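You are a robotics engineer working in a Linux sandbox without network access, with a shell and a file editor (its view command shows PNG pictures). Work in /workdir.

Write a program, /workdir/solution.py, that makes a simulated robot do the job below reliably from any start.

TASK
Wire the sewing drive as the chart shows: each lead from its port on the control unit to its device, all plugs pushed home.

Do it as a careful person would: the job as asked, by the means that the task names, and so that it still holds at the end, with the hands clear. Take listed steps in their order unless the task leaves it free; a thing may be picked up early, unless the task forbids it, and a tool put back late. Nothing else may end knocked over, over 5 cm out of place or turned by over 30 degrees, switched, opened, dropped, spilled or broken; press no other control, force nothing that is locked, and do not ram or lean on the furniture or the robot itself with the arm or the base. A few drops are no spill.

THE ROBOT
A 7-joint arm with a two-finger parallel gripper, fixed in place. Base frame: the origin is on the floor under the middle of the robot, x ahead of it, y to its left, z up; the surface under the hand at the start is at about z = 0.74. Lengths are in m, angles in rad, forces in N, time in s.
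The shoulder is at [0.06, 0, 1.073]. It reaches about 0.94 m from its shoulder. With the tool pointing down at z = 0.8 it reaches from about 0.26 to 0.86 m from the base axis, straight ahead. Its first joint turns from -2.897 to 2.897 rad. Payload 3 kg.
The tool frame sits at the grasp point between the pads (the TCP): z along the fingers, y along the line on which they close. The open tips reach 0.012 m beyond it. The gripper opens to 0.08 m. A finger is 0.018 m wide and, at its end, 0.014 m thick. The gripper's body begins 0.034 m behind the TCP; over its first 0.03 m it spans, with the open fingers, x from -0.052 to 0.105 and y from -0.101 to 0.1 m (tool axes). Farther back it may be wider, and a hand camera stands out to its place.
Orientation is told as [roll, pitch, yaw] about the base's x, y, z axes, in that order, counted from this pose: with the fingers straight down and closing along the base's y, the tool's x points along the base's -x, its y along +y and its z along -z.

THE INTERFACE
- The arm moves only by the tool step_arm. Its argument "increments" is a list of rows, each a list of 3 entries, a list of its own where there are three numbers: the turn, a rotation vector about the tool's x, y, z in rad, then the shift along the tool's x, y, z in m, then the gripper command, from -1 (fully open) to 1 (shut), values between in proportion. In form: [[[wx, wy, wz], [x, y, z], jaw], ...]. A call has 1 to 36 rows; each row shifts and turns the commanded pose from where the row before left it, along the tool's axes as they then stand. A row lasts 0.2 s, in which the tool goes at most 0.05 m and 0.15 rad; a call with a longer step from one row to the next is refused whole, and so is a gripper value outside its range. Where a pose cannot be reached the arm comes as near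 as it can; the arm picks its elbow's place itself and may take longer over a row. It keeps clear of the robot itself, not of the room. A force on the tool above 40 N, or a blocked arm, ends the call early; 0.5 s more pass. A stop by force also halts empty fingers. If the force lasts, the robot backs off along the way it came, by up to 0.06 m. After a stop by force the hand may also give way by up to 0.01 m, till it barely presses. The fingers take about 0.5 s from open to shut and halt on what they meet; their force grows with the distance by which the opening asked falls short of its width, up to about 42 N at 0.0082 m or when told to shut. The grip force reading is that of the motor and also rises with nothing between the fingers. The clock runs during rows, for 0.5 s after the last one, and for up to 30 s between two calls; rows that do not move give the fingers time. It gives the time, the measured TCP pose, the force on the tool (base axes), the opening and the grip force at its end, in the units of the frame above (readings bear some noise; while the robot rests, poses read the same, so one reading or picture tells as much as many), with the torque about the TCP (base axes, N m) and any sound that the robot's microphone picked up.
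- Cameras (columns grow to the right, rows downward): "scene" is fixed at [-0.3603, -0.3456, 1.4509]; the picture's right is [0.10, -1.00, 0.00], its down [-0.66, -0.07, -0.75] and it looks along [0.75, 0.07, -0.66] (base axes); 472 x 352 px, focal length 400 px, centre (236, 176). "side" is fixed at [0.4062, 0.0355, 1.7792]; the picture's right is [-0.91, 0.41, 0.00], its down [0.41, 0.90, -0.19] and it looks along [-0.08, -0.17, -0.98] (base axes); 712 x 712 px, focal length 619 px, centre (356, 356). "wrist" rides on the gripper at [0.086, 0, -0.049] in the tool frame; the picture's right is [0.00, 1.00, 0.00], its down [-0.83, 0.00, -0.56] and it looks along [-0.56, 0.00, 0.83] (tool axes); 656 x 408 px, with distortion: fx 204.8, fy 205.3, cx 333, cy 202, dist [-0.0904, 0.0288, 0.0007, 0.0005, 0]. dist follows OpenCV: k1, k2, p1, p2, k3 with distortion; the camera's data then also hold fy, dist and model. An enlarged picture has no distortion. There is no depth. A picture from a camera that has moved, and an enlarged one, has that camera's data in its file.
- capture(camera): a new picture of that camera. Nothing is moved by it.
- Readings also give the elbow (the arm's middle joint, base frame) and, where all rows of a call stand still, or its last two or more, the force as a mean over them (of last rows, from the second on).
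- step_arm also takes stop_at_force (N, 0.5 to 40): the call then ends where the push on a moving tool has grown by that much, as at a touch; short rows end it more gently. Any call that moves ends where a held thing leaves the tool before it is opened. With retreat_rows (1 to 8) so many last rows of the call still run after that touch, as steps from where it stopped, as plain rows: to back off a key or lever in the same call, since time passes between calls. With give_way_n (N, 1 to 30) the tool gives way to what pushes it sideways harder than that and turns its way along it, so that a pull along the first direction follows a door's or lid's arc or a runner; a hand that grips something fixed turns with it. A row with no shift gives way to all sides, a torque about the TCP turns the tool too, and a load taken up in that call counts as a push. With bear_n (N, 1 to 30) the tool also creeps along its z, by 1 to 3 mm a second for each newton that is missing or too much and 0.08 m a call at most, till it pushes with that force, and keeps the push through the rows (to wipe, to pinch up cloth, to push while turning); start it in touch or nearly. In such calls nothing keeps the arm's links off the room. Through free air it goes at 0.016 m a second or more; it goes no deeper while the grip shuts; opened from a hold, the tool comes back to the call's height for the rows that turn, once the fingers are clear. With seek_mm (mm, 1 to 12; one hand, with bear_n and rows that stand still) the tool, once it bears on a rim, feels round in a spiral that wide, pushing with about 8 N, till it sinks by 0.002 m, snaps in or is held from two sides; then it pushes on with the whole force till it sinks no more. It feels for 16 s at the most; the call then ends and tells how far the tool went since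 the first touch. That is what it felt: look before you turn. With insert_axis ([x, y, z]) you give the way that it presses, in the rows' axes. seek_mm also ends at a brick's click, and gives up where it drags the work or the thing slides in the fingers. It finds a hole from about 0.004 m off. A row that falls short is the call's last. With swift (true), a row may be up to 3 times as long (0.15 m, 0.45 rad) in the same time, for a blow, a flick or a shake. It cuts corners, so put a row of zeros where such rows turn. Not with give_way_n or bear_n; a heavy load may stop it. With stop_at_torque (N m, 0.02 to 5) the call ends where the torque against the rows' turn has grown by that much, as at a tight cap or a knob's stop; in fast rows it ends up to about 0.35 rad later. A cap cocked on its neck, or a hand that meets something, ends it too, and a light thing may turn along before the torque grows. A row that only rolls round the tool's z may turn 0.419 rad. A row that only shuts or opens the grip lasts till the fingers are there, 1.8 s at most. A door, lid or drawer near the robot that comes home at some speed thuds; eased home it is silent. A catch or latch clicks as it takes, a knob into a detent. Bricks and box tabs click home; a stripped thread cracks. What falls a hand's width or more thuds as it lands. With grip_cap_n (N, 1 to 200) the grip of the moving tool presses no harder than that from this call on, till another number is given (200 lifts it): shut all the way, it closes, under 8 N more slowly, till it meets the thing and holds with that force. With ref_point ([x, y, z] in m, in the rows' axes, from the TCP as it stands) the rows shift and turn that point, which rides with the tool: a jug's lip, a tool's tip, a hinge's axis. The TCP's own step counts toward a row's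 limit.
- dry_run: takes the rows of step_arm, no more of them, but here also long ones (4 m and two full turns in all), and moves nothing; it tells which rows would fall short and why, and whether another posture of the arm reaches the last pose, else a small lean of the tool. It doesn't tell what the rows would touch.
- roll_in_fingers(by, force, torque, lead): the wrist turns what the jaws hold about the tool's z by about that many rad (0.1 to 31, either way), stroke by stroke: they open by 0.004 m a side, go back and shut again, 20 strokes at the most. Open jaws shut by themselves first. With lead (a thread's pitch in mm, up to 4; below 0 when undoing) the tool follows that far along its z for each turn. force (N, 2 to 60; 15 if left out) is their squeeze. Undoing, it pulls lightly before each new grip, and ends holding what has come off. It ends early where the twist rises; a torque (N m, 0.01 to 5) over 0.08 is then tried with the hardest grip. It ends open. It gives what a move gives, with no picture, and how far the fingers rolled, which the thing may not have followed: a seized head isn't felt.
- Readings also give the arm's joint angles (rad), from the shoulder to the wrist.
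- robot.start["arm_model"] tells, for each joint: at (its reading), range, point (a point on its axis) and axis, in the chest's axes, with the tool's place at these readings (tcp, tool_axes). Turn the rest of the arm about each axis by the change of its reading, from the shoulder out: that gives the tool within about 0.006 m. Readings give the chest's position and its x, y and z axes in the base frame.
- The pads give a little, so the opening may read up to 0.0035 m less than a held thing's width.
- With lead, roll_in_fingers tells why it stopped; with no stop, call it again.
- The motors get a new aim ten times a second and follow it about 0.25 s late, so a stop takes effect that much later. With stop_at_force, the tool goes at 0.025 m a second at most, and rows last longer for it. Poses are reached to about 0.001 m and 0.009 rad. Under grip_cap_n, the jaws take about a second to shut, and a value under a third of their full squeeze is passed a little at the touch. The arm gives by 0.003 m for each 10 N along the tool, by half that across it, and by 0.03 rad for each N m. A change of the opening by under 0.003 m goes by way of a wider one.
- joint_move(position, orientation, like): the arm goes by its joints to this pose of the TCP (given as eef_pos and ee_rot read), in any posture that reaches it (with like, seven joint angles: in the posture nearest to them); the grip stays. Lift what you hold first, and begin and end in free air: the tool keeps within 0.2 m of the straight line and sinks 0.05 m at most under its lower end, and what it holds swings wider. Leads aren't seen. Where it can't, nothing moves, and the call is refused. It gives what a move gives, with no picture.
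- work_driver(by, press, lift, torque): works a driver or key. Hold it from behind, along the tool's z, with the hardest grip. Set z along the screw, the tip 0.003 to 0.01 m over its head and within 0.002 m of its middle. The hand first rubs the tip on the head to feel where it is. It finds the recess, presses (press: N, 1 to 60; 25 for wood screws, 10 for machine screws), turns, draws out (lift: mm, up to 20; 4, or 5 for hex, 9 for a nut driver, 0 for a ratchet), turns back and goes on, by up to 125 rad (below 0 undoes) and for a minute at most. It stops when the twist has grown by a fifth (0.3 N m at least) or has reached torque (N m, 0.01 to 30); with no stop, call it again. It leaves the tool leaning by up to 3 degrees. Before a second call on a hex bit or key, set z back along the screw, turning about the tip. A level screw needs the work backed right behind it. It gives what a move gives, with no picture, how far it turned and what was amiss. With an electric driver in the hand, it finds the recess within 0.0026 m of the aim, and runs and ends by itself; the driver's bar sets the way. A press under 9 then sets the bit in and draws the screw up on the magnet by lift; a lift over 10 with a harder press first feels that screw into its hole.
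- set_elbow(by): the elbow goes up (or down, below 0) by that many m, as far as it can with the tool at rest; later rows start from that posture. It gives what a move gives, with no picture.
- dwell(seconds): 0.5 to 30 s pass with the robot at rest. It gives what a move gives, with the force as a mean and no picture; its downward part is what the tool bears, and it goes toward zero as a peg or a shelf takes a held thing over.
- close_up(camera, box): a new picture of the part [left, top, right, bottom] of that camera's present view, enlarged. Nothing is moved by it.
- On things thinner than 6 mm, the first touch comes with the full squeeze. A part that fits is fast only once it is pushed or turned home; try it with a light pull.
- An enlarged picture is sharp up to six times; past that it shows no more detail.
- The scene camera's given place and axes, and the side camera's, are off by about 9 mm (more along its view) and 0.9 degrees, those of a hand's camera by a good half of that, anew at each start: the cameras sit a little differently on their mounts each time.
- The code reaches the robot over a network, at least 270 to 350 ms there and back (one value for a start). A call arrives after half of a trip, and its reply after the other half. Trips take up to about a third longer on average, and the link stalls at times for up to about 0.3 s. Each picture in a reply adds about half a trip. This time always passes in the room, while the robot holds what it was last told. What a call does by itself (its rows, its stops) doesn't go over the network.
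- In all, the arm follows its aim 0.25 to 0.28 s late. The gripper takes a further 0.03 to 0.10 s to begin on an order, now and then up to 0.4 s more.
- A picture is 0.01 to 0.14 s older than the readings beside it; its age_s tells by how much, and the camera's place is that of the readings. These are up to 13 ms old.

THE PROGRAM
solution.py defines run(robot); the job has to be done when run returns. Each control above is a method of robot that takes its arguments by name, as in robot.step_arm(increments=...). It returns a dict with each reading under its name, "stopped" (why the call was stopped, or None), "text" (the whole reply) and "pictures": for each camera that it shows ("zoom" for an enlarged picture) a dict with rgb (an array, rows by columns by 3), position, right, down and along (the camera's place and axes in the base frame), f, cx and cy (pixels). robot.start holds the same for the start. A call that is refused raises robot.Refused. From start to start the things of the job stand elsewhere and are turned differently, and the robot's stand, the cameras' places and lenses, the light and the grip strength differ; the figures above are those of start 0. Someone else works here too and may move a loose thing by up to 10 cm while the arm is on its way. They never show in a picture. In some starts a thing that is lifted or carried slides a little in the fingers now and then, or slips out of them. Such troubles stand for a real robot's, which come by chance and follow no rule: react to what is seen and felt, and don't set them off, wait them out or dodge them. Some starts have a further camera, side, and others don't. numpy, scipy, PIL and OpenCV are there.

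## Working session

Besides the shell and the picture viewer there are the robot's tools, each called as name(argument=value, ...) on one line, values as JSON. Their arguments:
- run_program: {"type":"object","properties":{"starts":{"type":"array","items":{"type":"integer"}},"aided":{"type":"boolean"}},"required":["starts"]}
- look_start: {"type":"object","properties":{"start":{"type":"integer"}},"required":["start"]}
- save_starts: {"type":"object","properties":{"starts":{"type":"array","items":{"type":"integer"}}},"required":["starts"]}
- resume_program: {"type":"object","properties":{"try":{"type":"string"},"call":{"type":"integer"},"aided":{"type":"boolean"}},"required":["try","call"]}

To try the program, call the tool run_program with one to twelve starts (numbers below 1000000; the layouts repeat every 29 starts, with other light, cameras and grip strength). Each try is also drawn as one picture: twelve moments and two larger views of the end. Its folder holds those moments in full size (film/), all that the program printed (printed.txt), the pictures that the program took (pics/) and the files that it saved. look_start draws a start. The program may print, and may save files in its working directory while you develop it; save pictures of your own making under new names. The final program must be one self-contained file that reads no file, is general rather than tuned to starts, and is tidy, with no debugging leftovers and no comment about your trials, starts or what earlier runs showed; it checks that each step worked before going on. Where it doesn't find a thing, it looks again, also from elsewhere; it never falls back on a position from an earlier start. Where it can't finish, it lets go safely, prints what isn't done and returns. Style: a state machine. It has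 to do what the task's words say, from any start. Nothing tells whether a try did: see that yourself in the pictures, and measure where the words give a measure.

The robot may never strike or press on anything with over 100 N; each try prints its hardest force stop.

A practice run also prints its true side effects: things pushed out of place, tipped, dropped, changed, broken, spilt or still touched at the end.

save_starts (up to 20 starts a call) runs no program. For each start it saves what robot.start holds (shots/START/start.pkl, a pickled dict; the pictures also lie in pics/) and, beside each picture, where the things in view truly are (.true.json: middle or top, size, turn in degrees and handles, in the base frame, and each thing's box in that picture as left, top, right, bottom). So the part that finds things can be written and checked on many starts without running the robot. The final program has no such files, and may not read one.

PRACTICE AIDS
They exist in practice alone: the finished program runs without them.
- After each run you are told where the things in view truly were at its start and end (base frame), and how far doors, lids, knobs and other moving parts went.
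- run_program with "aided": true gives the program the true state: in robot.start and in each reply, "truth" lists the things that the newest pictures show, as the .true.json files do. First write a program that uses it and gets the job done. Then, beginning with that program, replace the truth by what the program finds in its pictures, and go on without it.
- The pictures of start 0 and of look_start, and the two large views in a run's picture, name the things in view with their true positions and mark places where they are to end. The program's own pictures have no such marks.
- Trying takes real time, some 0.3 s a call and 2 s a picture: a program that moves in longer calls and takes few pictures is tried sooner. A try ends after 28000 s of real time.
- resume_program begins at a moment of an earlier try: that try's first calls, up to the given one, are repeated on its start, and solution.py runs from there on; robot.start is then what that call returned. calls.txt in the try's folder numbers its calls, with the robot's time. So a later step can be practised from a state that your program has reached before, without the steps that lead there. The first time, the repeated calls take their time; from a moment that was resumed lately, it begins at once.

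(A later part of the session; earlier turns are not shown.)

```bash
cd /workdir; cat src/g_job.py
```

```text
# ---------------------------------------------------------------- the state machine

MAX_STEPS = 300
MAX_TROUBLES = 12


class State(enum.Enum):
    FIND_PORTS = enum.auto()
    CALIBRATE = enum.auto()
    FIND_DEVICES = enum.auto()
    SURVEY = enum.auto()
    CHOOSE = enum.auto()
    PINCH_CABLE = enum.auto()
    CARRY_LEAD = enum.auto()
    SPREAD_LEAD = enum.auto()
    GRASP_PLUG = enum.auto()
    ALIGN_PLUG = enum.auto()
    ENTER_SOCKET = enum.auto()
    PUSH_HOME = enum.auto()
    CHECK_PLUG = enum.auto()
    REGRIP_PLUG = enum.auto()
    INSPECT = enum.auto()
    RECOVER = enum.auto()
    DONE = enum.auto()


class Job:
    """Each state is the method of the same name: it does its step, checks it and names the next state."""

    def __init__(self, robot):
        self.robot, self.arm = robot, Arm(robot)
        self.sockets, self.views, self.bench = {}, [], None
        self.seated = {}            # socket -> the plug that was seen home in it
        self.leads = {}             # colour -> the lead as last surveyed
        self.awkward = set()        # colours of leads whose plugs could not be taken as they lie
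        self.missed = []            # places where pinching a cable has failed
        self.lays = collections.Counter()   # how often each lead has been laid out for plugging in
        self.lead = self.handle = self.path = None
        self.plug = self.target = self.held = None
        self.troubles = 0

    def run(self):
        state = State.FIND_PORTS
        for _ in range(MAX_STEPS):
            state = self.step(state)
            if state is State.DONE or self.troubles > MAX_TROUBLES:
                break
        self.finish()

    def step(self, state):
        try:
            return getattr(self, state.name.lower())()
        except (Trouble, self.robot.Refused) as trouble:
            print("%s: %s" % (state.name, trouble))
            self.troubles += 1
            return State.RECOVER

    # ------------------------------------------------------------ finding the sockets

    def find_ports(self):
        arm, z = self.arm, NOMINAL_TABLE_Z + SOCKET_HEIGHT
        towards = guess_direction(self.robot.start["pictures"]["scene"])
        for swing, turned, out in ((0, 0, 0.40), (0, 0, 0.33), (0.3, 0.3, 0.38), (-0.3, -0.3, 0.38),
                                   (0.3, 0.8, 0.33), (-0.3, -0.8, 0.33)):
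            yaw = towards + turned
            place = out * heading(towards + swing) + (z + 0.225) * UP
            try:
                arm.take_posture(place, tool_axes(yaw))
            except self.robot.Refused:
                continue
            middle = place * [1, 1, 0] + 0.12 * heading(yaw) + z * UP
            view = arm.look([middle + attitude(yaw) @ [ahead, left, 0]
                             for ahead in (-0.1, 0.1) for left in (-0.22, 0.22)])
            self.sockets = find_ports(find_plates(view, z))
            if self.sockets:
                return State.CALIBRATE
        raise Trouble("the control unit was not found")

    def control_unit(self):
        return Socket(np.mean([self.sockets[name].p for name in PORTS], axis=0), self.sockets["A"].yaw)

    def visit(self, target, points, azimuth, elevation, distance, pitch, roll):
        """A picture of the points with the camera at this direction and distance from the target."""
        yaw = self.sockets["A"].yaw + azimuth
        self.arm.aim_camera(target - distance * attitude(yaw, -elevation)[:, 0], tool_axes(yaw, pitch, roll))
        return self.arm.look(points)

    def refine(self):
        """Fit the camera and the sockets to all views. Returns how often each socket was seen well."""
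        sightings = [(view, name, measure_plate(view, self.sockets[name], 0.003))
                     for view, names in self.views for name in names]
        sightings = [sighting for sighting in sightings if sighting[2] is not None]
        if len(sightings) < 8:
            return collections.Counter()
        self.arm.correction, self.sockets, errors = adjust(sightings, self.sockets, self.arm.correction)
        return collections.Counter(name for (_, name, _), error in zip(sightings, errors) if error < 1.5)

    def calibrate(self):
        """See the ports from several sides, which also tells how the camera sits on the hand."""
        self.views = []
        target = self.control_unit().p
        corners = [self.sockets[name].corners(1.8) for name in PORTS]
        for stand in ((0.45, 0.85, 0.175, 0.1, 0.3), (0.2, 0.97, 0.16, -0.15, -0.25), (0, 0.75, 0.17, 0.15, 0),
                      (-0.45, 0.85, 0.175, 0.1, -0.3), (-0.2, 0.97, 0.16, -0.15, 0.25)):
            self.views.append((self.visit(target, corners, *stand), PORTS))
        middles = [(view, name, view.project(socket.corners(0.0))) for view, _ in self.views
                   for name, socket in (find_ports(find_plates(view, target[2])) or {}).items()]
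        if len(middles) >= 12:
            self.arm.correction, self.sockets, _ = adjust(middles, self.sockets, self.arm.correction, 0.0)
        self.refine()
        if sum(self.refine().values()) < 12:
            raise Trouble("the ports were not seen clearly")
        return State.FIND_DEVICES

    def find_devices(self):
        """Two devices stand in line on either side of the control unit."""
        unit = self.control_unit()
        frame = attitude(unit.yaw)
        for names, side in ((ROW[:2], 1), (ROW[-2:], -1)):
            span = unit.on_face(side * np.array([0.12, 0.32]), np.array([-0.03, 0.03]))
            for stand in ((0, 0.85, 0.17, 0, 0), (0.2 * side, 0.75, 0.17, 0.1, 0), (0, 0.95, 0.2, -0.1, 0)):
                view = self.visit(span.mean(0), span, *stand)
                plates = (np.reshape(find_plates(view, unit.p[2]), (-1, 3)) - unit.p) @ frame
                plates = plates[(np.abs(plates[:, 0]) < 0.03) & (side * plates[:, 1] > 0.1)]
                if len(plates) != len(names):
                    continue
                for name, plate in zip(names, plates[np.argsort(-plates[:, 1])]):
                    self.sockets[name] = Socket(unit.p + frame @ plate, unit.yaw)
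                self.views.append((view, names))
                seen = self.refine()
                if all(seen[name] for name in names):
                    break
            else:
                raise Trouble("the sockets of %s and %s were not found" % names)
        self.bench = Bench(self.sockets)
        self.arm.rise(0.08)
        return State.SURVEY

    # ------------------------------------------------------------ deciding what comes next

    def survey(self):
        """Look down on the whole bench; if a lead is missed, look again from elsewhere."""
        arm, bench = self.arm, self.bench
        (near, right), (far, left) = SURVEYED
        for side in (0.05, -0.1, 0.2):
            axes = tool_axes(bench.yaw, -0.35)
            arm.take_posture(bench.world(-0.14, side, 0.42) - axes @ MOUNT_P, axes)
            views = [arm.look([bench.world(ahead, across) for ahead in (near, far) for across in span])
                     for span in ((right, side + 0.02), (side - 0.02, left))]
            if bench.colour is None:
                bench.learn_colour(views[0])
            plan = Overhead(views, bench, self.seated.values())
            anchors = {plug.colour: plug for plug in self.seated.values()}
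            self.leads = {colour: Lead(plan, bench, colour, anchors.get(colour)) for colour in COLOURS}
            if all(len(lead.line) or not self.open_sockets(colour) for colour, lead in self.leads.items()):
                break
        return State.CHOOSE

    def open_sockets(self, colour):
        """The lead's sockets that are still empty, the device first."""
        return [name for name in CHART[colour][::-1] if name not in self.seated]

    def crowd(self, lead, plug=None):
        """Places taken up by the other leads and, where a plug is to be taken, by its fellow."""
        fellows = [other for other in lead.plugs if plug not in (None, other)]
        return np.vstack([other.places for other in self.leads.values() if other is not lead]
                         + [self.bench.local(other.box())[:, :2] for other in [*self.seated.values(), *fellows]])

    def can_take(self, lead, plug, most_turned):
        return (lead.colour not in self.awkward and abs(wrap(plug.yaw - self.bench.yaw)) < most_turned
                and choose_grip(self.bench, plug, self.crowd(lead, plug)) is not None)

    def is_ready(self, lead):
        """The lead lies in its slot without a loop, and both plugs can be taken."""
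        return (lead.whole and len(lead.plugs) == 2 and abs(lead.line[:, 1].mean() - SLOTS[lead.colour]) < 0.045
                and all(self.can_take(lead, plug, 1.0) for plug in lead.plugs))

    def choose(self):
        """Finish a lead that is half connected; else sort the loose ones; else begin on the innermost."""
        for colour, lead in self.leads.items():
            if len(self.open_sockets(colour)) == 1:
                return self.go_on_with(lead)
        if len(self.seated) == len(ROW):
            return State.INSPECT
        loose = [lead for colour, lead in self.leads.items() if self.open_sockets(colour) and len(lead.line)]
        if not loose:
            raise Trouble("a lead is not to be seen")
        handles = {lead: choose_handle(self.bench, lead, self.crowd(lead), self.missed,
                                       (0.0, 0.0, 0.02, -0.02)[self.lays[lead.colour] % 4]) for lead in loose}
        taken = [sorted(self.bench.local(self.sockets[name].p)[1] for name in CHART[colour])
                 for colour in COLOURS if not self.open_sockets(colour)]
        carries = plan_carries(loose, [lead for lead in loose if self.is_ready(lead)],
                               [lead for lead in loose if handles[lead]], taken)
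        if carries is None:
            raise Trouble("a lead is out of reach")
        if carries:
            self.lead, spot = carries[0]
            self.handle = handles[self.lead]
            self.path = laying_path(self.bench, spot, self.handle.offset)
            self.lays[self.lead.colour] += spot == SLOTS[self.lead.colour]
            return State.PINCH_CABLE
        self.lead = min(loose, key=lambda lead: abs(SLOTS[lead.colour]))
        port, self.target = CHART[self.lead.colour]
        self.plug = self.lead.plugs[0 if ROW.index(self.target) < ROW.index(port) else 1]
        return State.GRASP_PLUG

    def go_on_with(self, lead):
        """Take the free plug of a half connected lead, or first draw it out to where it can be taken."""
        bench = self.bench
        self.lead, (self.target,) = lead, self.open_sockets(lead.colour)
        if lead.plugs and self.can_take(lead, lead.plugs[0], 1.7):
            self.plug = lead.plugs[0]
            return State.GRASP_PLUG
        self.lays[lead.colour] += 1
        side = np.sign((lead.anchor.p - self.sockets[self.target].p) @ bench.axes[:, 1])
        swing = side * (2.9, 2.2, 2.6)[self.lays[lead.colour] % 3]
        self.handle = choose_handle(bench, lead, self.crowd(lead), self.missed, 0.125)
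        self.path = self.handle and spreading_path(bench, lead.anchor, swing, self.handle.offset)
        if not self.path:
            raise Trouble("the free %s plug cannot be taken" % lead.colour)
        return State.PINCH_CABLE

    # ------------------------------------------------------------ sorting the leads

    def pinch_cable(self):
        arm, bench, lead, handle = self.arm, self.bench, self.lead, self.handle
        p, axes = bench.world(*handle.place), tool_axes(bench.yaw + handle.yaw)
        self.missed.append(handle.place)
        arm.take_posture(*eased(p + 0.17 * UP, axes))
        arm.plan_opening(0.018)
        arm.go(*eased(p + 0.06 * UP, axes))
        view = arm.look([p + side * axes[:, 1] for side in (-0.03, 0.03)] + list(bench.world(*lead.line.T))
                        + [plug.p for plug in lead.plugs])
        p = find_cable(view, bench, lead, p, bench.yaw + handle.yaw)
        if p is None:
            raise Trouble("the %s lead is no longer where it was" % lead.colour)
        sag = 0.003 if handle.place[0] < BENCH_FRONT - 0.028 else 0.0
        arm.go(*eased(p + 0.032 * UP, axes), step=0.015)
        arm.lower(p + (PINCH_HEIGHT - sag) * UP, axes, 0.0006)
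        arm.set_opening(0.0, grip_cap_n=15)
        if arm.halted:      # a fingertip has caught on the bench
            arm.go(arm.p + 0.001 * UP)
            arm.set_opening(0.0)
        if not 0.4 * CABLE_RADIUS < arm.width / 2 < 1.2 * CABLE_RADIUS:
            raise Trouble("the %s cable was missed" % lead.colour)
        self.missed.clear()
        return State.CARRY_LEAD if lead.anchor is None else State.SPREAD_LEAD

    def carry_lead(self):
        self.arm.glide(lifting_path(self.bench, self.lead, self.handle), step=0.025)
        return self.lay_down()

    def spread_lead(self):
        self.arm.glide([eased(self.arm.p + 0.055 * UP, self.arm.axes)], step=0.015)
        return self.lay_down()

    def lay_down(self):
        """A move ends if the cable slips out; the next survey tells how the lead has come to lie."""
        arm = self.arm
        arm.glide([halfway((arm.p, arm.axes), self.path[0]), self.path[0]])
        arm.glide(self.path, step=0.02)
        arm.set_opening(0.022)
        arm.rise(0.14)
        self.awkward.discard(self.lead.colour)
        return State.SURVEY

    # ------------------------------------------------------------ plugging in

    def grasp_plug(self):
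        arm, bench, crowd = self.arm, self.bench, self.crowd(self.lead, self.plug)
        grip = choose_grip(bench, self.plug, crowd)
        arm.take_posture(*eased(grip.p + 0.15 * UP, grip.axes))
        arm.plan_opening(grip.opening)
        arm.go(*eased(grip.p + 0.045 * UP, grip.axes))
        plug, met = fit_plug(arm.look(self.plug.box(0.012)), bench, self.plug, LYING, 0.004)
        grip = choose_grip(bench, plug, crowd)
        if met < 0.5 or grip is None:
            raise Trouble("the %s plug is no longer where it was" % plug.colour)
        self.awkward.add(plug.colour)
        self.shut_on(plug, grip)
        self.awkward.discard(plug.colour)
        return State.ALIGN_PLUG

    def shut_on(self, plug, grip):
        arm = self.arm
        arm.plan_opening(grip.opening)
        arm.go(grip.p + 0.016 * UP, grip.axes, step=0.015)
        arm.lower(grip.p, grip.axes, 0.0015)
        arm.set_opening(0.0, grip_cap_n=200)
        if not 0.0155 < arm.width < 0.018:
            raise Trouble("the %s plug was missed or lies on its side" % plug.colour)
        self.held = Plug(plug.colour, (plug.p - arm.p) @ arm.axes * [1, 0, 1], tool_axes(0.0, GRIP_PITCH).T)

    def plug_at(self, name, gap):
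        """A socket's plug with its body this far before the plate."""
        colour = next(colour for colour, ends in CHART.items() if name in ends)
        return Plug(colour, self.sockets[name].p - (PLUG_HALF[0] + gap) * self.bench.axes[:, 0], self.bench.axes)

    def tool_at(self, gap):
        """The tool pose that holds the plug in line with its socket at this gap."""
        plug = self.plug_at(self.target, gap)
        axes = plug.axes @ self.held.axes.T
        return plug.p - axes @ self.held.p, axes

    def held_plug(self):
        return Plug(self.held.colour, self.arm.p + self.arm.axes @ self.held.p, self.arm.axes @ self.held.axes)

    def gap(self):
        return (self.plug_at(self.target, 0.0).p - self.held_plug().p) @ self.bench.axes[:, 0]

    def look_at_held(self):
        """See how the plug sits in the fingers."""
        arm = self.arm

        def in_sight(points):
            x, y, _ = ((points - arm.p) @ arm.axes).T
            return (np.abs(y) < 0.0065) | (x > 0.010)

        view = arm.look(self.held_plug().box(0.008))
        for reach in (0.003, 0.008):
            plug, met = fit_plug(view, self.bench, self.held_plug(), HELD, reach, in_sight)
            if met > 0.6:
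                self.held = Plug(plug.colour, (plug.p - arm.p) @ arm.axes, arm.axes.T @ plug.axes)
                return plug
        raise Trouble("the plug is not seen clearly in the fingers")

    def align_plug(self):
        """Carry the plug before its socket and correct by sight till its tip is in line."""
        arm, tip = self.arm, TIP_LENGTH[self.held.colour]
        p, axes = self.tool_at(0.06)
        raised = arm.p * [1, 1, 0] + (p[2] + 0.022) * UP
        arm.follow([(raised, arm.axes), (p + 0.022 * UP, axes), self.tool_at(tip + 0.012)], step=0.02)
        for _ in range(5):
            plug = self.look_at_held()
            error = (plug.world([PLUG_HALF[0] + tip, 0, 0]) - self.sockets[self.target].p) @ self.bench.axes
            if error[0] > -0.005 and norm(error[1:]) < 0.0004:
                break
            if not hand_is_clear(self.bench, *self.tool_at(0.0), margin=0.0):
                raise Trouble("the plug has slid too far in the fingers")
            arm.go(*self.tool_at(tip + 0.003), step=0.005)
        return State.ENTER_SOCKET

    def enter_socket(self):
        """Push gently till the tip is in; if it meets the rim, feel for the hole."""
        arm, tip = self.arm, TIP_LENGTH[self.held.colour]
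        arm.attempt([self.tool_at(tip - 0.005)], step=0.001, stop_at_force=8)
        if self.gap() > tip - 0.003:
            arm.feel(self.bench.axes[:, 0])
        if self.gap() > tip - 0.003:
            raise Trouble("the %s plug does not enter %s" % (self.held.colour, self.target))
        return State.PUSH_HOME

    def push_home(self):
        arm = self.arm
        arm.attempt([(arm.p + (self.gap() + 0.004) * self.bench.axes[:, 0], arm.axes)], step=0.002, stop_at_force=20)
        arm.set_opening(0.026)
        self.held = None
        arm.go(arm.p + 0.04 * UP, step=0.02)
        return State.CHECK_PLUG

    def look_at_socket(self, name):
        """The plug that sticks in a socket, or None, and whether it is home."""
        home = self.plug_at(name, 0.0)
        view = self.arm.look(home.box(0.015))
        for gap in (0.0, 0.006):
            plug, met = fit_plug(view, self.bench, self.plug_at(name, gap), SEATED, 0.004)
            out, *aside = (home.p - plug.p) @ home.axes
            if met > 0.5 and norm(aside) < 0.002:
                return plug, out < 0.001
        return None, False

    def hover_over(self, name):
        self.arm.go(self.sockets[name].p + 0.09 * UP - 0.025 * self.bench.axes[:, 0], tool_axes(self.bench.yaw))

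    def check_plug(self):
        self.plug, home = self.look_at_socket(self.target)
        if not home:
            self.hover_over(self.target)
            self.plug, home = self.look_at_socket(self.target)
        if self.plug is None:
            raise Trouble("no plug is seen in %s" % self.target)
        if not home:
            return State.REGRIP_PLUG
        self.seated[self.target] = self.plug
        self.arm.go(self.arm.p + 0.1 * UP - 0.04 * self.bench.axes[:, 0])
        return State.SURVEY

    def regrip_plug(self):
        """Take hold of a plug that sticks in its socket but is not home."""
        self.troubles += 1
        p = self.plug.world([-0.005, 0, GRIP_HEIGHT - PLUG_HALF[2]])
        grip = Grip(p, tool_axes(self.bench.yaw, GRIP_PITCH), 0.026)
        self.arm.plan_opening(grip.opening)
        self.arm.go(p + 0.035 * UP, grip.axes)
        self.shut_on(self.plug, grip)
        return State.PUSH_HOME

    def inspect(self):
        """Look at every socket once more."""
        self.arm.plan_opening(0.08)
        for self.target in ROW:
            self.hover_over(self.target)
            if not self.look_at_socket(self.target)[1]:
                del self.seated[self.target]
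                return State.CHECK_PLUG
        return State.DONE

    # ------------------------------------------------------------ when a step has failed

    def let_go(self):
        """Set down whatever is in the fingers, away from the sockets, and raise the hand."""
        arm, bench = self.arm, self.bench
        if bench is not None:
            ahead, left, up = bench.local(arm.p)
            if arm.jaw > 0.99 and arm.width > CABLE_RADIUS and up > GRIP_HEIGHT + 0.005:
                ahead = min(ahead, -0.08) if self.held else BEND_LINE
                if arm.attempt([(bench.world(ahead, left, up), arm.axes)], step=0.005, stop_at_force=20):
                    arm.attempt([eased(bench.world(ahead, left, 0.022), tool_axes(bearing(-arm.axes[:, 0])))],
                                step=0.005, stop_at_force=8)
        arm.set_opening(max(0.026, arm.width))
        self.held = None
        if arm.p[2] < NOMINAL_TABLE_Z + 0.17:
            arm.rise(NOMINAL_TABLE_Z + 0.18 - arm.p[2])

    def recover(self):
        self.let_go()
        return State.FIND_PORTS if self.bench is None else State.SURVEY

    def finish(self):
        self.let_go()
        for colour in COLOURS:
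            for name in self.open_sockets(colour):
                print("Not done: the %s lead is not plugged into %s." % (colour, name))


def run(robot):
    Job(robot).run()
```

```bash
cd /workdir; cat src/c_sockets.py src/d_plugs.py src/e_leads.py
```

```text
# ---------------------------------------------------------------- seeing the sockets

class Socket:
    """The middle of a socket's plate and the heading along which a plug goes in."""

    def __init__(self, p, yaw):
        self.p, self.yaw = np.array(p, float), float(yaw)

    def on_face(self, across, up):
        left = heading(self.yaw + np.pi / 2)
        return self.p + np.asarray(across)[..., None] * left + np.asarray(up)[..., None] * UP

    def corners(self, scale=1.0):
        signs = np.array([[-1, -1], [1, -1], [1, 1], [-1, 1]])
        return self.on_face(*(signs * PLATE_HALF * scale).T)


def find_plates(view, z):
    """Places, at height z, of light four-sided plates with a dark hole in the middle."""
    grey = cv2.GaussianBlur(view.rgb.astype(np.float32).mean(2), (0, 0), 0.6)
    places = []
    for level in np.geomspace(20, 245, 30):
        contours, tree = cv2.findContours((grey > level).astype(np.uint8), cv2.RETR_CCOMP,
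                                          cv2.CHAIN_APPROX_NONE)
        for hole, links in zip(contours, [] if tree is None else tree[0]):
            if links[3] < 0:
                continue
            rim = contours[links[3]]
            outer, inner = cv2.moments(rim), cv2.moments(hole)
            area = outer["m00"]
            if area < 50 or not 0.03 < inner["m00"] / area < 0.45:
                continue
            middle = np.array([outer["m10"], outer["m01"]]) / area
            hole_middle = np.array([inner["m10"], inner["m01"]]) / inner["m00"]
            if (norm(middle - hole_middle) > 0.09 * np.sqrt(area)
                    or area < 0.88 * cv2.contourArea(cv2.convexHull(rim))):
                continue
            place = view.on_level(middle, z)
            ray = view.rays(middle)
            depth = (place - view.p) @ view.axes[:, 2]
            size = np.sqrt(area / norm(ray[:2])) * depth / view.f
            if 0.0145 < size < 0.026 and all(norm(place - other) > 0.01 for other in places):
                places.append(place)
    return places


def find_ports(plates):
    """The control unit's ports among plates: four in a line, evenly spaced."""
    plates = np.reshape(plates, (-1, 3))
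    for left, right in itertools.permutations(plates, 2):
        yaw = bearing(left - right) - np.pi / 2
        ports = np.linspace(left, right, len(PORTS))
        if (abs(norm(left - right) / (3 * PORT_PITCH) - 1) < 0.18 and heading(yaw) @ left > 0
                and norm(plates[:, None] - ports).min(0).max() < 0.005):
            return {name: Socket(p, yaw) for name, p in zip(PORTS, ports)}
    return None


def measure_plate(view, socket, reach):
    """Pixels of a plate's corners, sought within reach of where they are expected, or None."""
    cell = 1e-4
    half = (PLATE_HALF / cell).round().astype(int)
    margin = 15
    extent = half + margin + int(reach / cell)
    across, up = np.meshgrid(*(np.arange(-e, e + 1) * cell for e in extent))
    grey = view.rgb.astype(np.float32).mean(2)
    patch = np.log(sample(grey, view.project(socket.on_face(across, up))) + 10)
    pattern = np.zeros(2 * (half[::-1] + margin) + 1, np.float32)
    pattern[margin:-margin, margin:-margin] = 1
    x, y = half + margin
    pattern[y - 35:y + 36, x - 40:x + 41] = 0
    _, match, _, corner = cv2.minMaxLoc(cv2.matchTemplate(patch, pattern, cv2.TM_CCOEFF_NORMED))
    if match < 0.5:
        return None
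    middle = np.array(corner) + half + margin
    patch = cv2.GaussianBlur(np.exp(patch), (0, 0), 2)
    lines = {}
    for axis, side in itertools.product((0, 1), (-1, 1)):
        slope = -side * np.gradient(patch, axis=1 - axis)
        slope = slope if axis == 0 else slope.T
        places = middle[1 - axis] + np.arange(-half[1 - axis] + 25, half[1 - axis] - 24, 5)
        first = middle[axis] + side * half[axis] - margin
        edge = np.array([first + peak(slope[k, first:first + 2 * margin + 1]) for k in places])
        line = np.polyfit(places, edge, 1)
        if np.std(edge - np.polyval(line, places)) > 1.2:
            return None
        lines[axis, side] = line
    found = []
    for sx, sy in ((-1, -1), (1, -1), (1, 1), (-1, 1)):
        (a, b), (c, d) = lines[0, sx], lines[1, sy]
        x = (a * d + b) / (1 - a * c)
        found.append([x, c * x + d])
    pixels = view.project(socket.on_face(*((np.array(found) - extent) * cell).T))
    return pixels if view.shows(pixels, 2).all() else None


def adjust(sightings, sockets, correction, scale=1.0):
    """Fit the camera's correction and the sockets to (view, socket name, corner pixels) triples.

    With a scale of 0 the pixels stand for the plates' middles.
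    Returns the correction, the sockets and each sighting's misfit in pixels."""
    devices = [name for name in sockets if name not in PORTS]
    unit = np.mean([sockets[name].p for name in PORTS], axis=0)
    guess = np.r_[correction, unit, sockets["A"].yaw,
                  np.ravel([np.r_[sockets[name].p[:2], sockets[name].yaw] for name in devices])]
    spread = np.r_[[0.01] * 3, [0.02] * 3, [0.03, 0.03, 0.03, 0.2], [0.03, 0.03, 0.2] * len(devices)]

    def unpack(x):
        control = Socket(x[6:9], x[9])
        found = {name: Socket(control.on_face((1.5 - k) * PORT_PITCH, 0.0), x[9])
                 for k, name in enumerate(PORTS)}
        for name, (px, py, yaw) in zip(devices, x[10:].reshape(-1, 3)):
            found[name] = Socket([px, py, x[8]], yaw)
        return found

    def misfit(x):
        corners = {name: socket.corners(scale) for name, socket in unpack(x).items()}
        for view in {view for view, _, _ in sightings}:
            view.correct(x[:6])
        errors = [(view.project(corners[name]) - pixels).ravel() for view, name, pixels in sightings]
        return np.concatenate(errors + [0.3 * (x - guess) / spread])

    x = least_squares(misfit, guess, x_scale=spread, loss="soft_l1", f_scale=0.7).x
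    errors = misfit(x)[:8 * len(sightings)].reshape(-1, 8)
    return x[:6], unpack(x), np.sqrt(np.mean(errors ** 2, axis=1))


def guess_direction(picture):
    """Bearing of the green and blue things that a fixed camera shows within the arm's reach."""
    view = View(picture)
    logs = np.log(cv2.GaussianBlur(view.rgb, (0, 0), 0.8).astype(np.float32) + 8)
    r, g, b = np.moveaxis(logs - np.median(logs - logs.mean(2, keepdims=True), axis=(0, 1)), 2, 0)
    rows, columns = np.nonzero((g - np.maximum(r, b) > 0.25) | ((b - r > 0.7) & (b - g > 0.3)))
    places = view.on_level(np.c_[columns, rows], NOMINAL_TABLE_Z)
    places = places[norm(places[:, :2]) < 0.7]
    return bearing(np.median(places, axis=0)) if len(places) > 10 else 0.0


# ---------------------------------------------------------------- seeing the plugs

class Bench:
    """Frame on the bench top, under the middle of the ports: (ahead, left, up)."""

    def __init__(self, sockets):
        self.yaw = bearing(sockets[ROW[0]].p - sockets[ROW[-1]].p) - np.pi / 2
        self.axes = attitude(self.yaw)
        self.origin = np.mean([sockets[name].p for name in PORTS], axis=0) - SOCKET_HEIGHT * UP
        self.z = self.origin[2]
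        self.colour = None

    def world(self, ahead, left, up=0.0):
        return self.origin + np.stack(np.broadcast_arrays(ahead, left, up), axis=-1) @ self.axes.T

    def local(self, points):
        return (points - self.origin) @ self.axes

    def learn_colour(self, view):
        ahead, left = np.meshgrid(np.linspace(-0.2, -0.04, 40), np.linspace(-0.2, 0.2, 80))
        pixels = view.project(self.world(ahead, left))
        self.colour = np.median(sample(view.rgb, pixels)[view.shows(pixels)], axis=0)


class Plug:
    """The middle of a plug's body and its axes (towards the tip, left, up)."""

    def __init__(self, colour, p, axes):
        self.colour, self.p, self.axes = colour, np.array(p, float), axes

    @property
    def yaw(self):
        return bearing(self.axes[:, 0])

    def world(self, points):
        return self.p + np.asarray(points) @ self.axes.T

    def box(self, margin=0.0):
        return self.world(np.array(list(itertools.product((-1, 1), repeat=3))) * (PLUG_HALF + margin))

    def moved(self, change):
        return Plug(self.colour, self.world(change[:3]), self.axes @ turn(change[3:]))


def paint_labels(view, bench):
    """For each pixel 1 + the index of the lead's colour that it shows, or 0."""
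    logs = np.log((cv2.GaussianBlur(view.rgb.astype(np.float32), (0, 0), 0.7) + 4) / (bench.colour + 4))
    chroma = logs[..., [0, 2]] - logs[..., [1]]
    labels = np.zeros(view.rgb.shape[:2], np.uint8)
    for index, colour in enumerate(COLOURS):
        x, y = np.array(CHROMA[colour]) / np.sum(np.square(CHROMA[colour]))
        along, across = chroma @ [x, y], chroma @ [-y, x]
        labels[(along > 0.38) & (np.abs(across) < 0.5 * along)] = index + 1
    return labels


def outline(plug, eye):
    """Points on the outline of a plug's rounded body as seen from eye, with their normals (plug frame)."""
    eye = (eye - plug.p) @ plug.axes
    core = PLUG_HALF - PLUG_ROUNDING
    points, normals = [], []
    for axis in range(3):
        others = [k for k in range(3) if k != axis]
        for signs in itertools.product((-1, 1), repeat=2):
            offset = eye[others] - core[others] * signs
            opening = np.arccos(min(1.0, PLUG_ROUNDING / norm(offset)))
            for angle in (bearing(offset) - opening, bearing(offset) + opening):
                normal = np.zeros(3)
                normal[others] = heading(angle)[:2]
                if np.any(normal[others] * signs < 0):
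                    continue
                for along in np.linspace(-core[axis], core[axis], int(core[axis] / 0.0005)):
                    point = PLUG_ROUNDING * normal
                    point[others] += core[others] * signs
                    point[axis] = along
                    points.append(point)
                    normals.append(normal)
    return np.array(points), np.array(normals)


def fit_plug(view, bench, guess, spread, reach, usable=None):
    """Fit a plug's outline to the picture.

    spread is how far (m, rad, plug frame) the plug may be from the guess, reach how far (m) edges
    are sought, and usable picks the outline points to trust. Returns the plug and the share of
    the outline that was met."""
    labels = paint_labels(view, bench)
    own = (labels == COLOURS.index(guess.colour) + 1).astype(np.float32)
    tint = np.exp([CHROMA[guess.colour][0], 0.0, CHROMA[guess.colour][1]])
    strength = (view.rgb / bench.colour @ (tint - tint.mean())).astype(np.float32)
    strength = cv2.GaussianBlur(strength, (0, 0), 0.7)
    change, plug, met = np.zeros(6), guess, 0.0
    for shrink in (1.0, 1.0, 0.5, 0.3, 0.2):
        points, normals = outline(plug, view.p)
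        if usable is not None:
            keep = usable(plug.world(points))
            points, normals = points[keep], normals[keep]
        if len(points) < 8:
            return guess, 0.0
        scale = view.f / max((plug.p - view.p) @ view.axes[:, 2], 0.02)
        pixels = view.project(plug.world(points))
        outward = normals @ plug.axes.T @ view.axes[:, :2]
        outward /= norm(outward)[:, None]
        span = max(2, int(0.001 * scale)) * 2
        count = int(max(reach * shrink * scale, 2.5) * 2) + span
        steps = np.arange(-count, count + 1) / 2
        lines = pixels[:, None] + steps[:, None] * outward[:, None]
        total = np.cumsum(sample(own, lines), axis=1)
        drop = (2 * total[:, span:-span] - total[:, :-2 * span] - total[:, 2 * span:]) / span
        best = np.argmax(drop - 0.2 * np.abs(steps[span:-span]) / steps[-1], axis=1)
        seen = (drop[np.arange(len(best)), best] > 0.6) & view.shows(pixels, 2)
        if seen.sum() < 8:
            return guess, 0.0
        slope = -np.gradient(sample(strength, lines), axis=1)
        offsets = np.array([steps[k] + peak(row[k:k + 2 * span + 1]) / 2 for row, k in zip(slope, best)])
        edges = pixels + offsets[:, None] * outward
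        noise = np.hypot(0.6, 0.0001 * scale)

        def misfit(x):
            gaps = view.project(guess.moved(x).world(points[seen])) - edges[seen]
            return np.sum(gaps * outward[seen], axis=1)

        tolerance = max(noise, 0.3 * reach * shrink ** 2 * scale)
        change = least_squares(
            lambda x: np.r_[np.arcsinh(misfit(x) / tolerance) * tolerance / noise / 3, x / spread],
            change, x_scale=spread, max_nfev=15).x
        plug = guess.moved(change)
        met = np.sum(np.abs(misfit(change)) < 2.5 * noise) / len(points)
    return plug, met


# ---------------------------------------------------------------- seeing the leads

CELL = 0.001
SURVEYED = np.array([[-0.34, -0.40], [0.03, 0.50]])     # near right and far left corner on the bench


class Overhead(View):
    """Views from one place joined into a plan of the bench: rows go ahead, columns to the left."""

    def __init__(self, views, bench, seated):
        self.p, eye = views[0].p, bench.local(views[0].p)
        self.axes = bench.axes @ [[0, 1, 0], [1, 0, 0], [0, 0, -1]]
        self.f = (eye[2] - CABLE_RADIUS) / CELL
        self.centre = ((eye[:2] - SURVEYED[0]) / CELL)[::-1]
        ahead, left = np.meshgrid(*(np.arange(*span, CELL) for span in SURVEYED.T), indexing="ij")
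        self.rgb = np.full(ahead.shape + (3,), bench.colour, np.uint8)
        for view in views:
            pixels = view.project(bench.world(ahead, left, CABLE_RADIUS))
            self.rgb[view.shows(pixels)] = sample(view.rgb, pixels)[view.shows(pixels)]
        self.labels = paint_labels(self, bench)
        for index in range(1, len(COLOURS) + 1):
            parts, _ = ndimage.label(self.labels == index)
            self.labels[(parts > 0) & (np.bincount(parts.ravel())[parts] < 25)] = 0
        for plug in seated:
            hull = cv2.convexHull(self.project(plug.box(0.006)).astype(np.int32))
            cv2.fillConvexPoly(self.labels, hull, len(COLOURS) + 1)

    def mask(self, colour):
        return self.labels == COLOURS.index(colour) + 1


def plug_pattern(yaw, slant, radius):
    """Weights for a plug seen from above at a slant: + on the body and its cone, - around them."""
    axes = attitude(yaw)[:2, :2]

    def drawn(points, shifts=(0,)):
        points = np.concatenate([np.array(points) @ axes.T / CELL + shift for shift in shifts]) + radius
        image = np.zeros((2 * radius + 1,) * 2, np.uint8)
        return cv2.fillConvexPoly(image, cv2.convexHull((points[:, ::-1] * 16).astype(np.int32)), 1, shift=4)

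    length, width = PLUG_HALF[:2] - 0.0004
    rear = -length - CONE_LENGTH
    body = drawn(list(itertools.product((-length, length), (-width, width))), (slant * 0.8, -slant * 0.8))
    tail = (drawn([(-length, -0.004), (-length, 0.004), (rear, 0.002), (rear, -0.002)])
            | drawn(list(itertools.product((rear, rear - 0.008), (-0.001, 0.001))))) & (1 - body)
    around = cv2.dilate(body, np.ones((11, 11))) & (1 - cv2.dilate(body | tail, np.ones((3, 3))))
    return (0.45 * body / body.sum() + 0.2 * tail / max(tail.sum(), 40)
            - 0.35 * around / around.sum()).astype(np.float32)


def find_plugs(plan, bench, colour, mass):
    """Up to two plugs of one colour that lie on the bench, the left one first."""
    radius, slack = 42, 8
    evidence = np.pad(plan.mask(colour).astype(np.float32) - (plan.labels == 0), radius + slack)
    size, mass, found = 2 * (radius + slack) + 1, mass.copy(), []
    for _ in range(5):
        _, amount, _, pixel = cv2.minMaxLoc(mass)
        if amount < 0.55:
            break
        cv2.circle(mass, pixel, 16, 0.0, -1)
        patch = evidence[pixel[1]:pixel[1] + size, pixel[0]:pixel[0] + size]
        slant = (pixel - plan.centre)[::-1] / plan.f * PLUG_HALF[2] / CELL
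        trials = []
        for yaw in np.radians(np.arange(0, 360, 8)):
            matches = cv2.matchTemplate(patch, plug_pattern(yaw, slant, radius), cv2.TM_CCORR)
            _, match, _, shift = cv2.minMaxLoc(matches)
            trials.append((match, yaw, np.add(pixel, shift) - slack))
        match, yaw, pixel = max(trials, key=lambda trial: trial[0])
        found.append((match, Plug(colour, plan.on_level(pixel, bench.z + PLUG_HALF[2]), attitude(bench.yaw + yaw))))
    plugs = []
    for match, plug in sorted(found, key=lambda item: -item[0]):
        if match > 0.6 and len(plugs) < 2 and all(norm(plug.p - other.p) > 0.016 for other in plugs):
            plug, met = fit_plug(plan, bench, plug, LYING, 0.004)
            if met > 0.4:
                plugs.append(plug)
    return sorted(plugs, key=lambda plug: -bench.local(plug.p)[1])


def trace_cable(plan, colour, ends):
    """Cells along a cable, from one of the numbered end regions on. Also tells if they reach the other end."""
    own = plan.mask(colour)
    ease = (cv2.GaussianBlur(own.astype(np.float32), (0, 0), 1.5) ** 2
            + 0.15 * ((plan.labels > 0) & ~own) + 0.04)
    passable = cv2.dilate((plan.labels > 0).astype(np.uint8), np.ones((7, 7))) > 0
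    cells, ease, ends, own = np.argwhere(passable), ease[passable], ends[passable], own[passable]
    first, second = cKDTree(cells).query_pairs(2.3, output_type="ndarray").T
    effort = norm(cells[first] - cells[second]) * 2 / (ease[first] + ease[second])
    graph = sparse.csr_matrix((effort, (first, second)), shape=(len(cells),) * 2)

    def way(sources, targets, pick):
        cost, before, _ = dijkstra(graph, False, np.flatnonzero(sources), True, min_only=True)
        targets = np.flatnonzero(targets & np.isfinite(cost))
        steps = [targets[pick(cost[targets])]] if len(targets) else []
        while steps and before[steps[-1]] >= 0:
            steps.append(before[steps[-1]])
        return cells[steps[::-1]]

    line = way(ends == 1, ends == 2, np.argmin)
    if norm(np.diff(line, axis=0)).sum() * CELL > 0.8 * CABLE_LENGTH:
        return line, True
    return way(ends > 0, own, np.argmax), False


class Lead:
    """A lead on the plan. Places are (ahead, left) on the bench.

    line runs along the cable: from the seated plug (anchor) if there is one, else with the inside of
    the bend on its right. offsets tell how far each point of it is past the cable's middle, and
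    hidden counts its points under each other lead."""

    def __init__(self, plan, bench, colour, anchor):
        self.colour, self.anchor = colour, anchor
        mass = cv2.blur(plan.mask(colour).astype(np.float32), (17, 17))
        self.plugs = find_plugs(plan, bench, colour, mass)
        tips = [bench.local(plug.world([PLUG_HALF[0] + TIP_LENGTH[colour], across, 0]))[:2]
                for plug in self.plugs for across in (-0.005, 0.005)]
        self.places = np.vstack([np.argwhere(plan.mask(colour)) * CELL + SURVEYED[0]] + tips)
        lumps, _ = ndimage.label(mass > 0.55)
        largest = 1 + np.argsort(-np.bincount(lumps.ravel())[1:])[:2]
        self.ends = np.reshape(ndimage.center_of_mass(mass, lumps, largest), (-1, 2)) * CELL + SURVEYED[0]
        regions = np.zeros(mass.shape, np.uint8)
        if anchor is None:
            for number, lump in enumerate(largest, 1):
                regions[lumps == lump] = number
        else:
            cv2.circle(regions, plan.project(anchor.world([-PLUG_HALF[0], 0, 0])).astype(int).tolist(), 3, 1, -1)
        self.line, self.offsets, self.hidden = np.zeros((0, 2)), np.zeros(0), collections.Counter()
        cells, self.whole = trace_cable(plan, colour, regions) if regions.any() else ([], False)
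        if len(cells) >= 20:
            self._follow(plan, cells)

    def _follow(self, plan, cells):
        self.hidden.update(COLOURS[label - 1] for label in plan.labels[tuple(cells.T)] if 0 < label <= len(COLOURS))
        line = ndimage.gaussian_filter1d(cells * CELL + SURVEYED[0], 2, axis=0, mode="nearest")
        lengths = np.r_[0, np.cumsum(norm(np.diff(line, axis=0)))]
        marks = np.arange(0, lengths[-1], 0.002)
        self.line = np.column_stack([np.interp(marks, lengths, values) for values in line.T])
        self.offsets = marks - (lengths[-1] if self.whole else CABLE_LENGTH) / 2
        ahead, left = (self.line - self.line.mean(0)).T
        if self.anchor is None and np.sum(ahead[:-1] * left[1:] - ahead[1:] * left[:-1]) > 0:
            self.line, self.offsets = self.line[::-1], -self.offsets[::-1]

    def lies_under(self, other):
        return other is not self and self.hidden[other.colour] > other.hidden[self.colour]


def find_cable(view, bench, lead, p, yaw):
    """The point of a lead's cable next to p, where it heads along yaw; None if the lead has been moved."""
    own = (paint_labels(view, bench) == COLOURS.index(lead.colour) + 1).astype(np.float32)
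    plugs = view.project(np.reshape([plug.p for plug in lead.plugs], (1, -1, 3)))
    if view.shows(plugs).sum() == 2 and sample(own, plugs).max() < 0.5:
        return None
    across, along = np.meshgrid(np.linspace(-0.009, 0.009, 37), np.linspace(-0.008, 0.008, 17))
    seen = sample(own, view.project(p + np.stack([along, across, 0 * along + CABLE_RADIUS], -1) @ attitude(yaw).T))
    if np.mean(seen.sum(1) > 4) < 0.8:
        return None
    return p + np.sum(seen * across) / seen.sum() * heading(yaw + np.pi / 2)
```

```bash
cd /workdir; cat src/z_spy.py src/z_dev5.py ed.py lg.sh dev.py; cat /tmp/ov2.py; ls runs; ls runs/018* | head -30
```

```text
import pickle, time
LOG = open('log.txt', 'w')
def log(*a):
    print(*a, file=LOG); LOG.flush()
class Spy:
    def __init__(s, robot):
        s._r = robot; s.start = robot.start
        if 'wrist' not in s.start.get('pictures',{}):
            r=robot.dwell(seconds=0.5); s.start=dict(r); s.start['pictures']=robot.capture(camera='wrist')['pictures']
        pass; s.Refused = robot.Refused; s.n = 0; s.truth=None
    def __getattr__(s, name):
        fn = getattr(s._r, name)
        def call(**kw):
            try: r = fn(**kw)
            except s.Refused as e:
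                log('   REFUSED', name, e); raise
            s.n += 1
            if 'truth' in r and r.get('pictures'): s.truth = r['truth']
            if 'eef_pos' in r:
                extra = [l for l in r['text'].split('\n') if l.split(':')[0] not in ('time','eef_pos','ee_rot','force','ft_torque','width','grasp_force','joint angles','elbow',"joints allow a turn about the tool's z of",'chest position','chest axes')]
                log('   #%d %s t=%s p=%s q=%s F=%s w=%s %s' % (s.n, name, r['time'], r['eef_pos'], np.round(r['joint angles'],2).tolist(), r['force'], r['width'], extra or ''))
            elif 'pictures' in r:
                for c, p in r['pictures'].items():
                    pickle.dump((s.n, c, {k: v for k, v in p.items() if k != 'rgb'}, cv2.imencode('.png', np.asarray(p['rgb'])[..., ::-1])[1], r.get('truth')), PICS); PICS.flush()
                log('   #%d %s %s' % (s.n, name, kw.get('camera')))
            return r
        return call
PICS = open('pics.pkl', 'wb')
import traceback
_fit=fit_plug; _plan=plan_carries
JOB=None
def fit_plug(view,bench,guess,spread,reach,usable=None):
    p,met=_fit(view,bench,guess,spread,reach,usable)
    if not isinstance(view,Overhead):
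        log('    fit',guess.colour,'met %.2f'%met,'at',(bench.local(p.p)*1e3).round(1),'d',((p.p-guess.p)@guess.axes*1e3).round(1),'rot',turn_vector(bench.axes.T@p.axes).round(3))
        T=[t for t in (JOB.robot.truth or []) if t['name']==guess.colour+' plug']
        if T:
            t=min(T,key=lambda t:norm(np.array(t['centre'])-p.p)); log('      truth',(bench.local(np.array(t['centre']))*1e3).round(1),t['tilt'])
    return p,met
def plan_carries(leads,ready,movable,taken):
    r=_plan(leads,ready,movable,taken)
    log('    plan ready',[l.colour for l in ready],'stuck',[l.colour for l in leads if l not in movable],r and [(l.colour,s) for l,s in r]); return r
class Dev(Job):
    def step(s,state):
        log('STATE',state.name,s.robot.n)
        try: r=getattr(s,state.name.lower())()
        except (Trouble,s.robot.Refused) as e:
            log('TROUBLE',state.name,e); print('T',s.robot.n,state.name,e); s.troubles+=1; r=State.RECOVER
        b=s.bench
        if r is State.CHOOSE:
            pickle.dump(dict(cal=s.arm.correction, colour=b.colour, sockets={n:(k.p,k.yaw) for n,k in s.sockets.items()}), open('log.pkl','wb'))
            for c,L in s.leads.items():
                if s.open_sockets(c): log('    lead',c,[(*(b.local(p.p)[:2]*1e3).round().astype(int).tolist(),round(np.degrees(wrap(p.yaw-b.yaw)))) for p in L.plugs],'bend',len(L.line) and (L.line[np.argmin(np.abs(L.offsets))]*1e3).round().tolist(),'len',len(L.line)*2,{k:v for k,v in L.hidden.items() if k!=c})
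        if r is State.PINCH_CABLE: log('    carry',s.lead.colour,b.local(s.path[-1][0]).round(3),'handle',s.handle.place.round(3),round(np.degrees(s.handle.yaw)),'s',round(s.handle.offset,3))
        if r is State.GRASP_PLUG: log('    take',s.plug.colour,s.target)
        if r in (State.PUSH_HOME,): log('    gap',round(s.gap()*1e3,1))
        return r
def run(robot):
    global JOB
    JOB=Dev(Spy(robot)); log('shoulder?')
    try: JOB.run()
    except Exception: log(traceback.format_exc()); raise
    log('END',len(JOB.seated),'troubles',JOB.troubles,'calls',JOB.robot.n); print('END',len(JOB.seated),JOB.troubles,JOB.robot.n)
def sub(f,a,b):
    f='src/'+f; s=open(f).read(); assert s.count(a)==1,(f,a,s.count(a)); open(f,'w').write(s.replace(a,b))
def cut(f,a,b,new):
    f='src/'+f; s=open(f).read(); i=s.index(a); j=s.index(b,i) if b else len(s); open(f,'w').write(s[:i]+new+s[j:])
# lg.sh run from to : log between calls
awk -v a=$2 -v b=$3 '{ if (match($0,/^   #[0-9]+/)) { n=substr($0,5,RLENGTH-4)+0 } if (n>=a && n<=b) print }' runs/$1/log.txt | sed 's/step_arm //' | cut -c1-${4:-230}
import json,glob,cv2,numpy as np,pickle
import lib
def load(f,cal=np.zeros(6)):
    d=json.load(open(f[:-4]+'.json')); d['rgb']=cv2.imread(f)[...,::-1].copy(); return lib.View(d,cal)
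def zooms(run): return sorted(glob.glob(run+'/pics/*zoom.png'),key=lambda f:int(f.split('/')[-1].split('_')[0]))
def pics(run,cal=None):
    if cal is None:
        try: cal=pickle.load(open(run+'/log.pkl','rb'))['cal']
        except Exception: cal=np.zeros(6)
    out={};f=open(run+'/pics.pkl','rb')
    while True:
        try: n,c,d,png,truth=pickle.load(f)
        except Exception: break
        d['rgb']=cv2.imdecode(png,1)[...,::-1].copy(); v=lib.View(d,cal if d['rgb'].shape[1]==656 else np.zeros(6)); v.truth=truth; out[n]=v
    return out
def bench(run):
    L=pickle.load(open(run+'/log.pkl','rb')); S={n:lib.Socket(*s) for n,s in L['sockets'].items()}
    b=lib.Bench(S); b.colour=L.get('colour'); return b,S
def show(run,ns,cols=3,w=560,out='v/a.jpg'):
    from sheet import sheet
    P=pics(run);ims=[]
    for n in ns:
        im=P[n].rgb[...,::-1].copy();cv2.putText(im,str(n),(4,22),0,0.8,(0,255,255),2);ims.append(im)
    sheet(ims,out,cols,(w,w*412//656))
def showall(run,sel,cols=5,size=(400,300)):
    from sheet import sheet
    P=pics(run);ims=[]
    for n in P:
        if sel(n,P[n]):
            im=P[n].rgb[...,::-1].copy();cv2.putText(im,str(n),(4,22),0,0.8,(0,255,255),2);ims.append(im)
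    sheet(ims,'v/a.jpg',cols,size)
import sys; sys.path.insert(0,'/workdir')
import dev,lib,cv2,numpy as np
from sheet import sheet
ims=[]
for a in sys.argv[1:]:
    run,ws=a.split(':'); run='runs/'+run.replace('/','_start'); P=dev.pics(run); b,S=dev.bench(run)
    pairs=[(n,n+1) for n in sorted(P) if n+1 in P and b.local(P[n].p)[2]>0.35]
    for w in ws.split(','):
        n,c=pairs[int(w[1:])] if w[0]=='i' else min(pairs,key=lambda p:abs(p[0]-int(w)))
        o=lib.Overhead([P[n],P[c]],b,[]); im=o.rgb[::-1,::-1,::-1].copy(); cv2.putText(im,'%s %d'%(a.split(':')[0],n),(4,360),0,0.8,(0,255,255),2); ims.append(im)
sheet(ims,'v/a.jpg',2 if len(ims)<=6 else 3,(720,296) if len(ims)<=6 else (560,230))
003_start0
004_start0
005_start0
005_start1
005_start2
005_start4
006_start2
007_start20
008_start20
009_start0
009_start5
010_start0
010_start1
010_start2
010_start3
010_start4
010_start5
010_start6
010_start7
010_start8
010_start9
011_start0
011_start6
011_start8
012_start6
013_start6
014_start0
014_start6
014_start8
015_start6
016_start6
017_start6
018_start10
018_start11
018_start12
018_start13
018_start14
018_start15
018_start16
018_start17
018_start18
018_start19
018_start20
018_start21
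runs/018_start10:
calls.txt
film
film.png
log.pkl
log.txt
pics
pics.pkl
printed.txt
solution.py

runs/018_start11:
calls.txt
film
film.png
log.pkl
log.txt
pics
pics.pkl
printed.txt
solution.py

runs/018_start12:
calls.txt
film
film.png
log.pkl
log.txt
pics
pics.pkl
```

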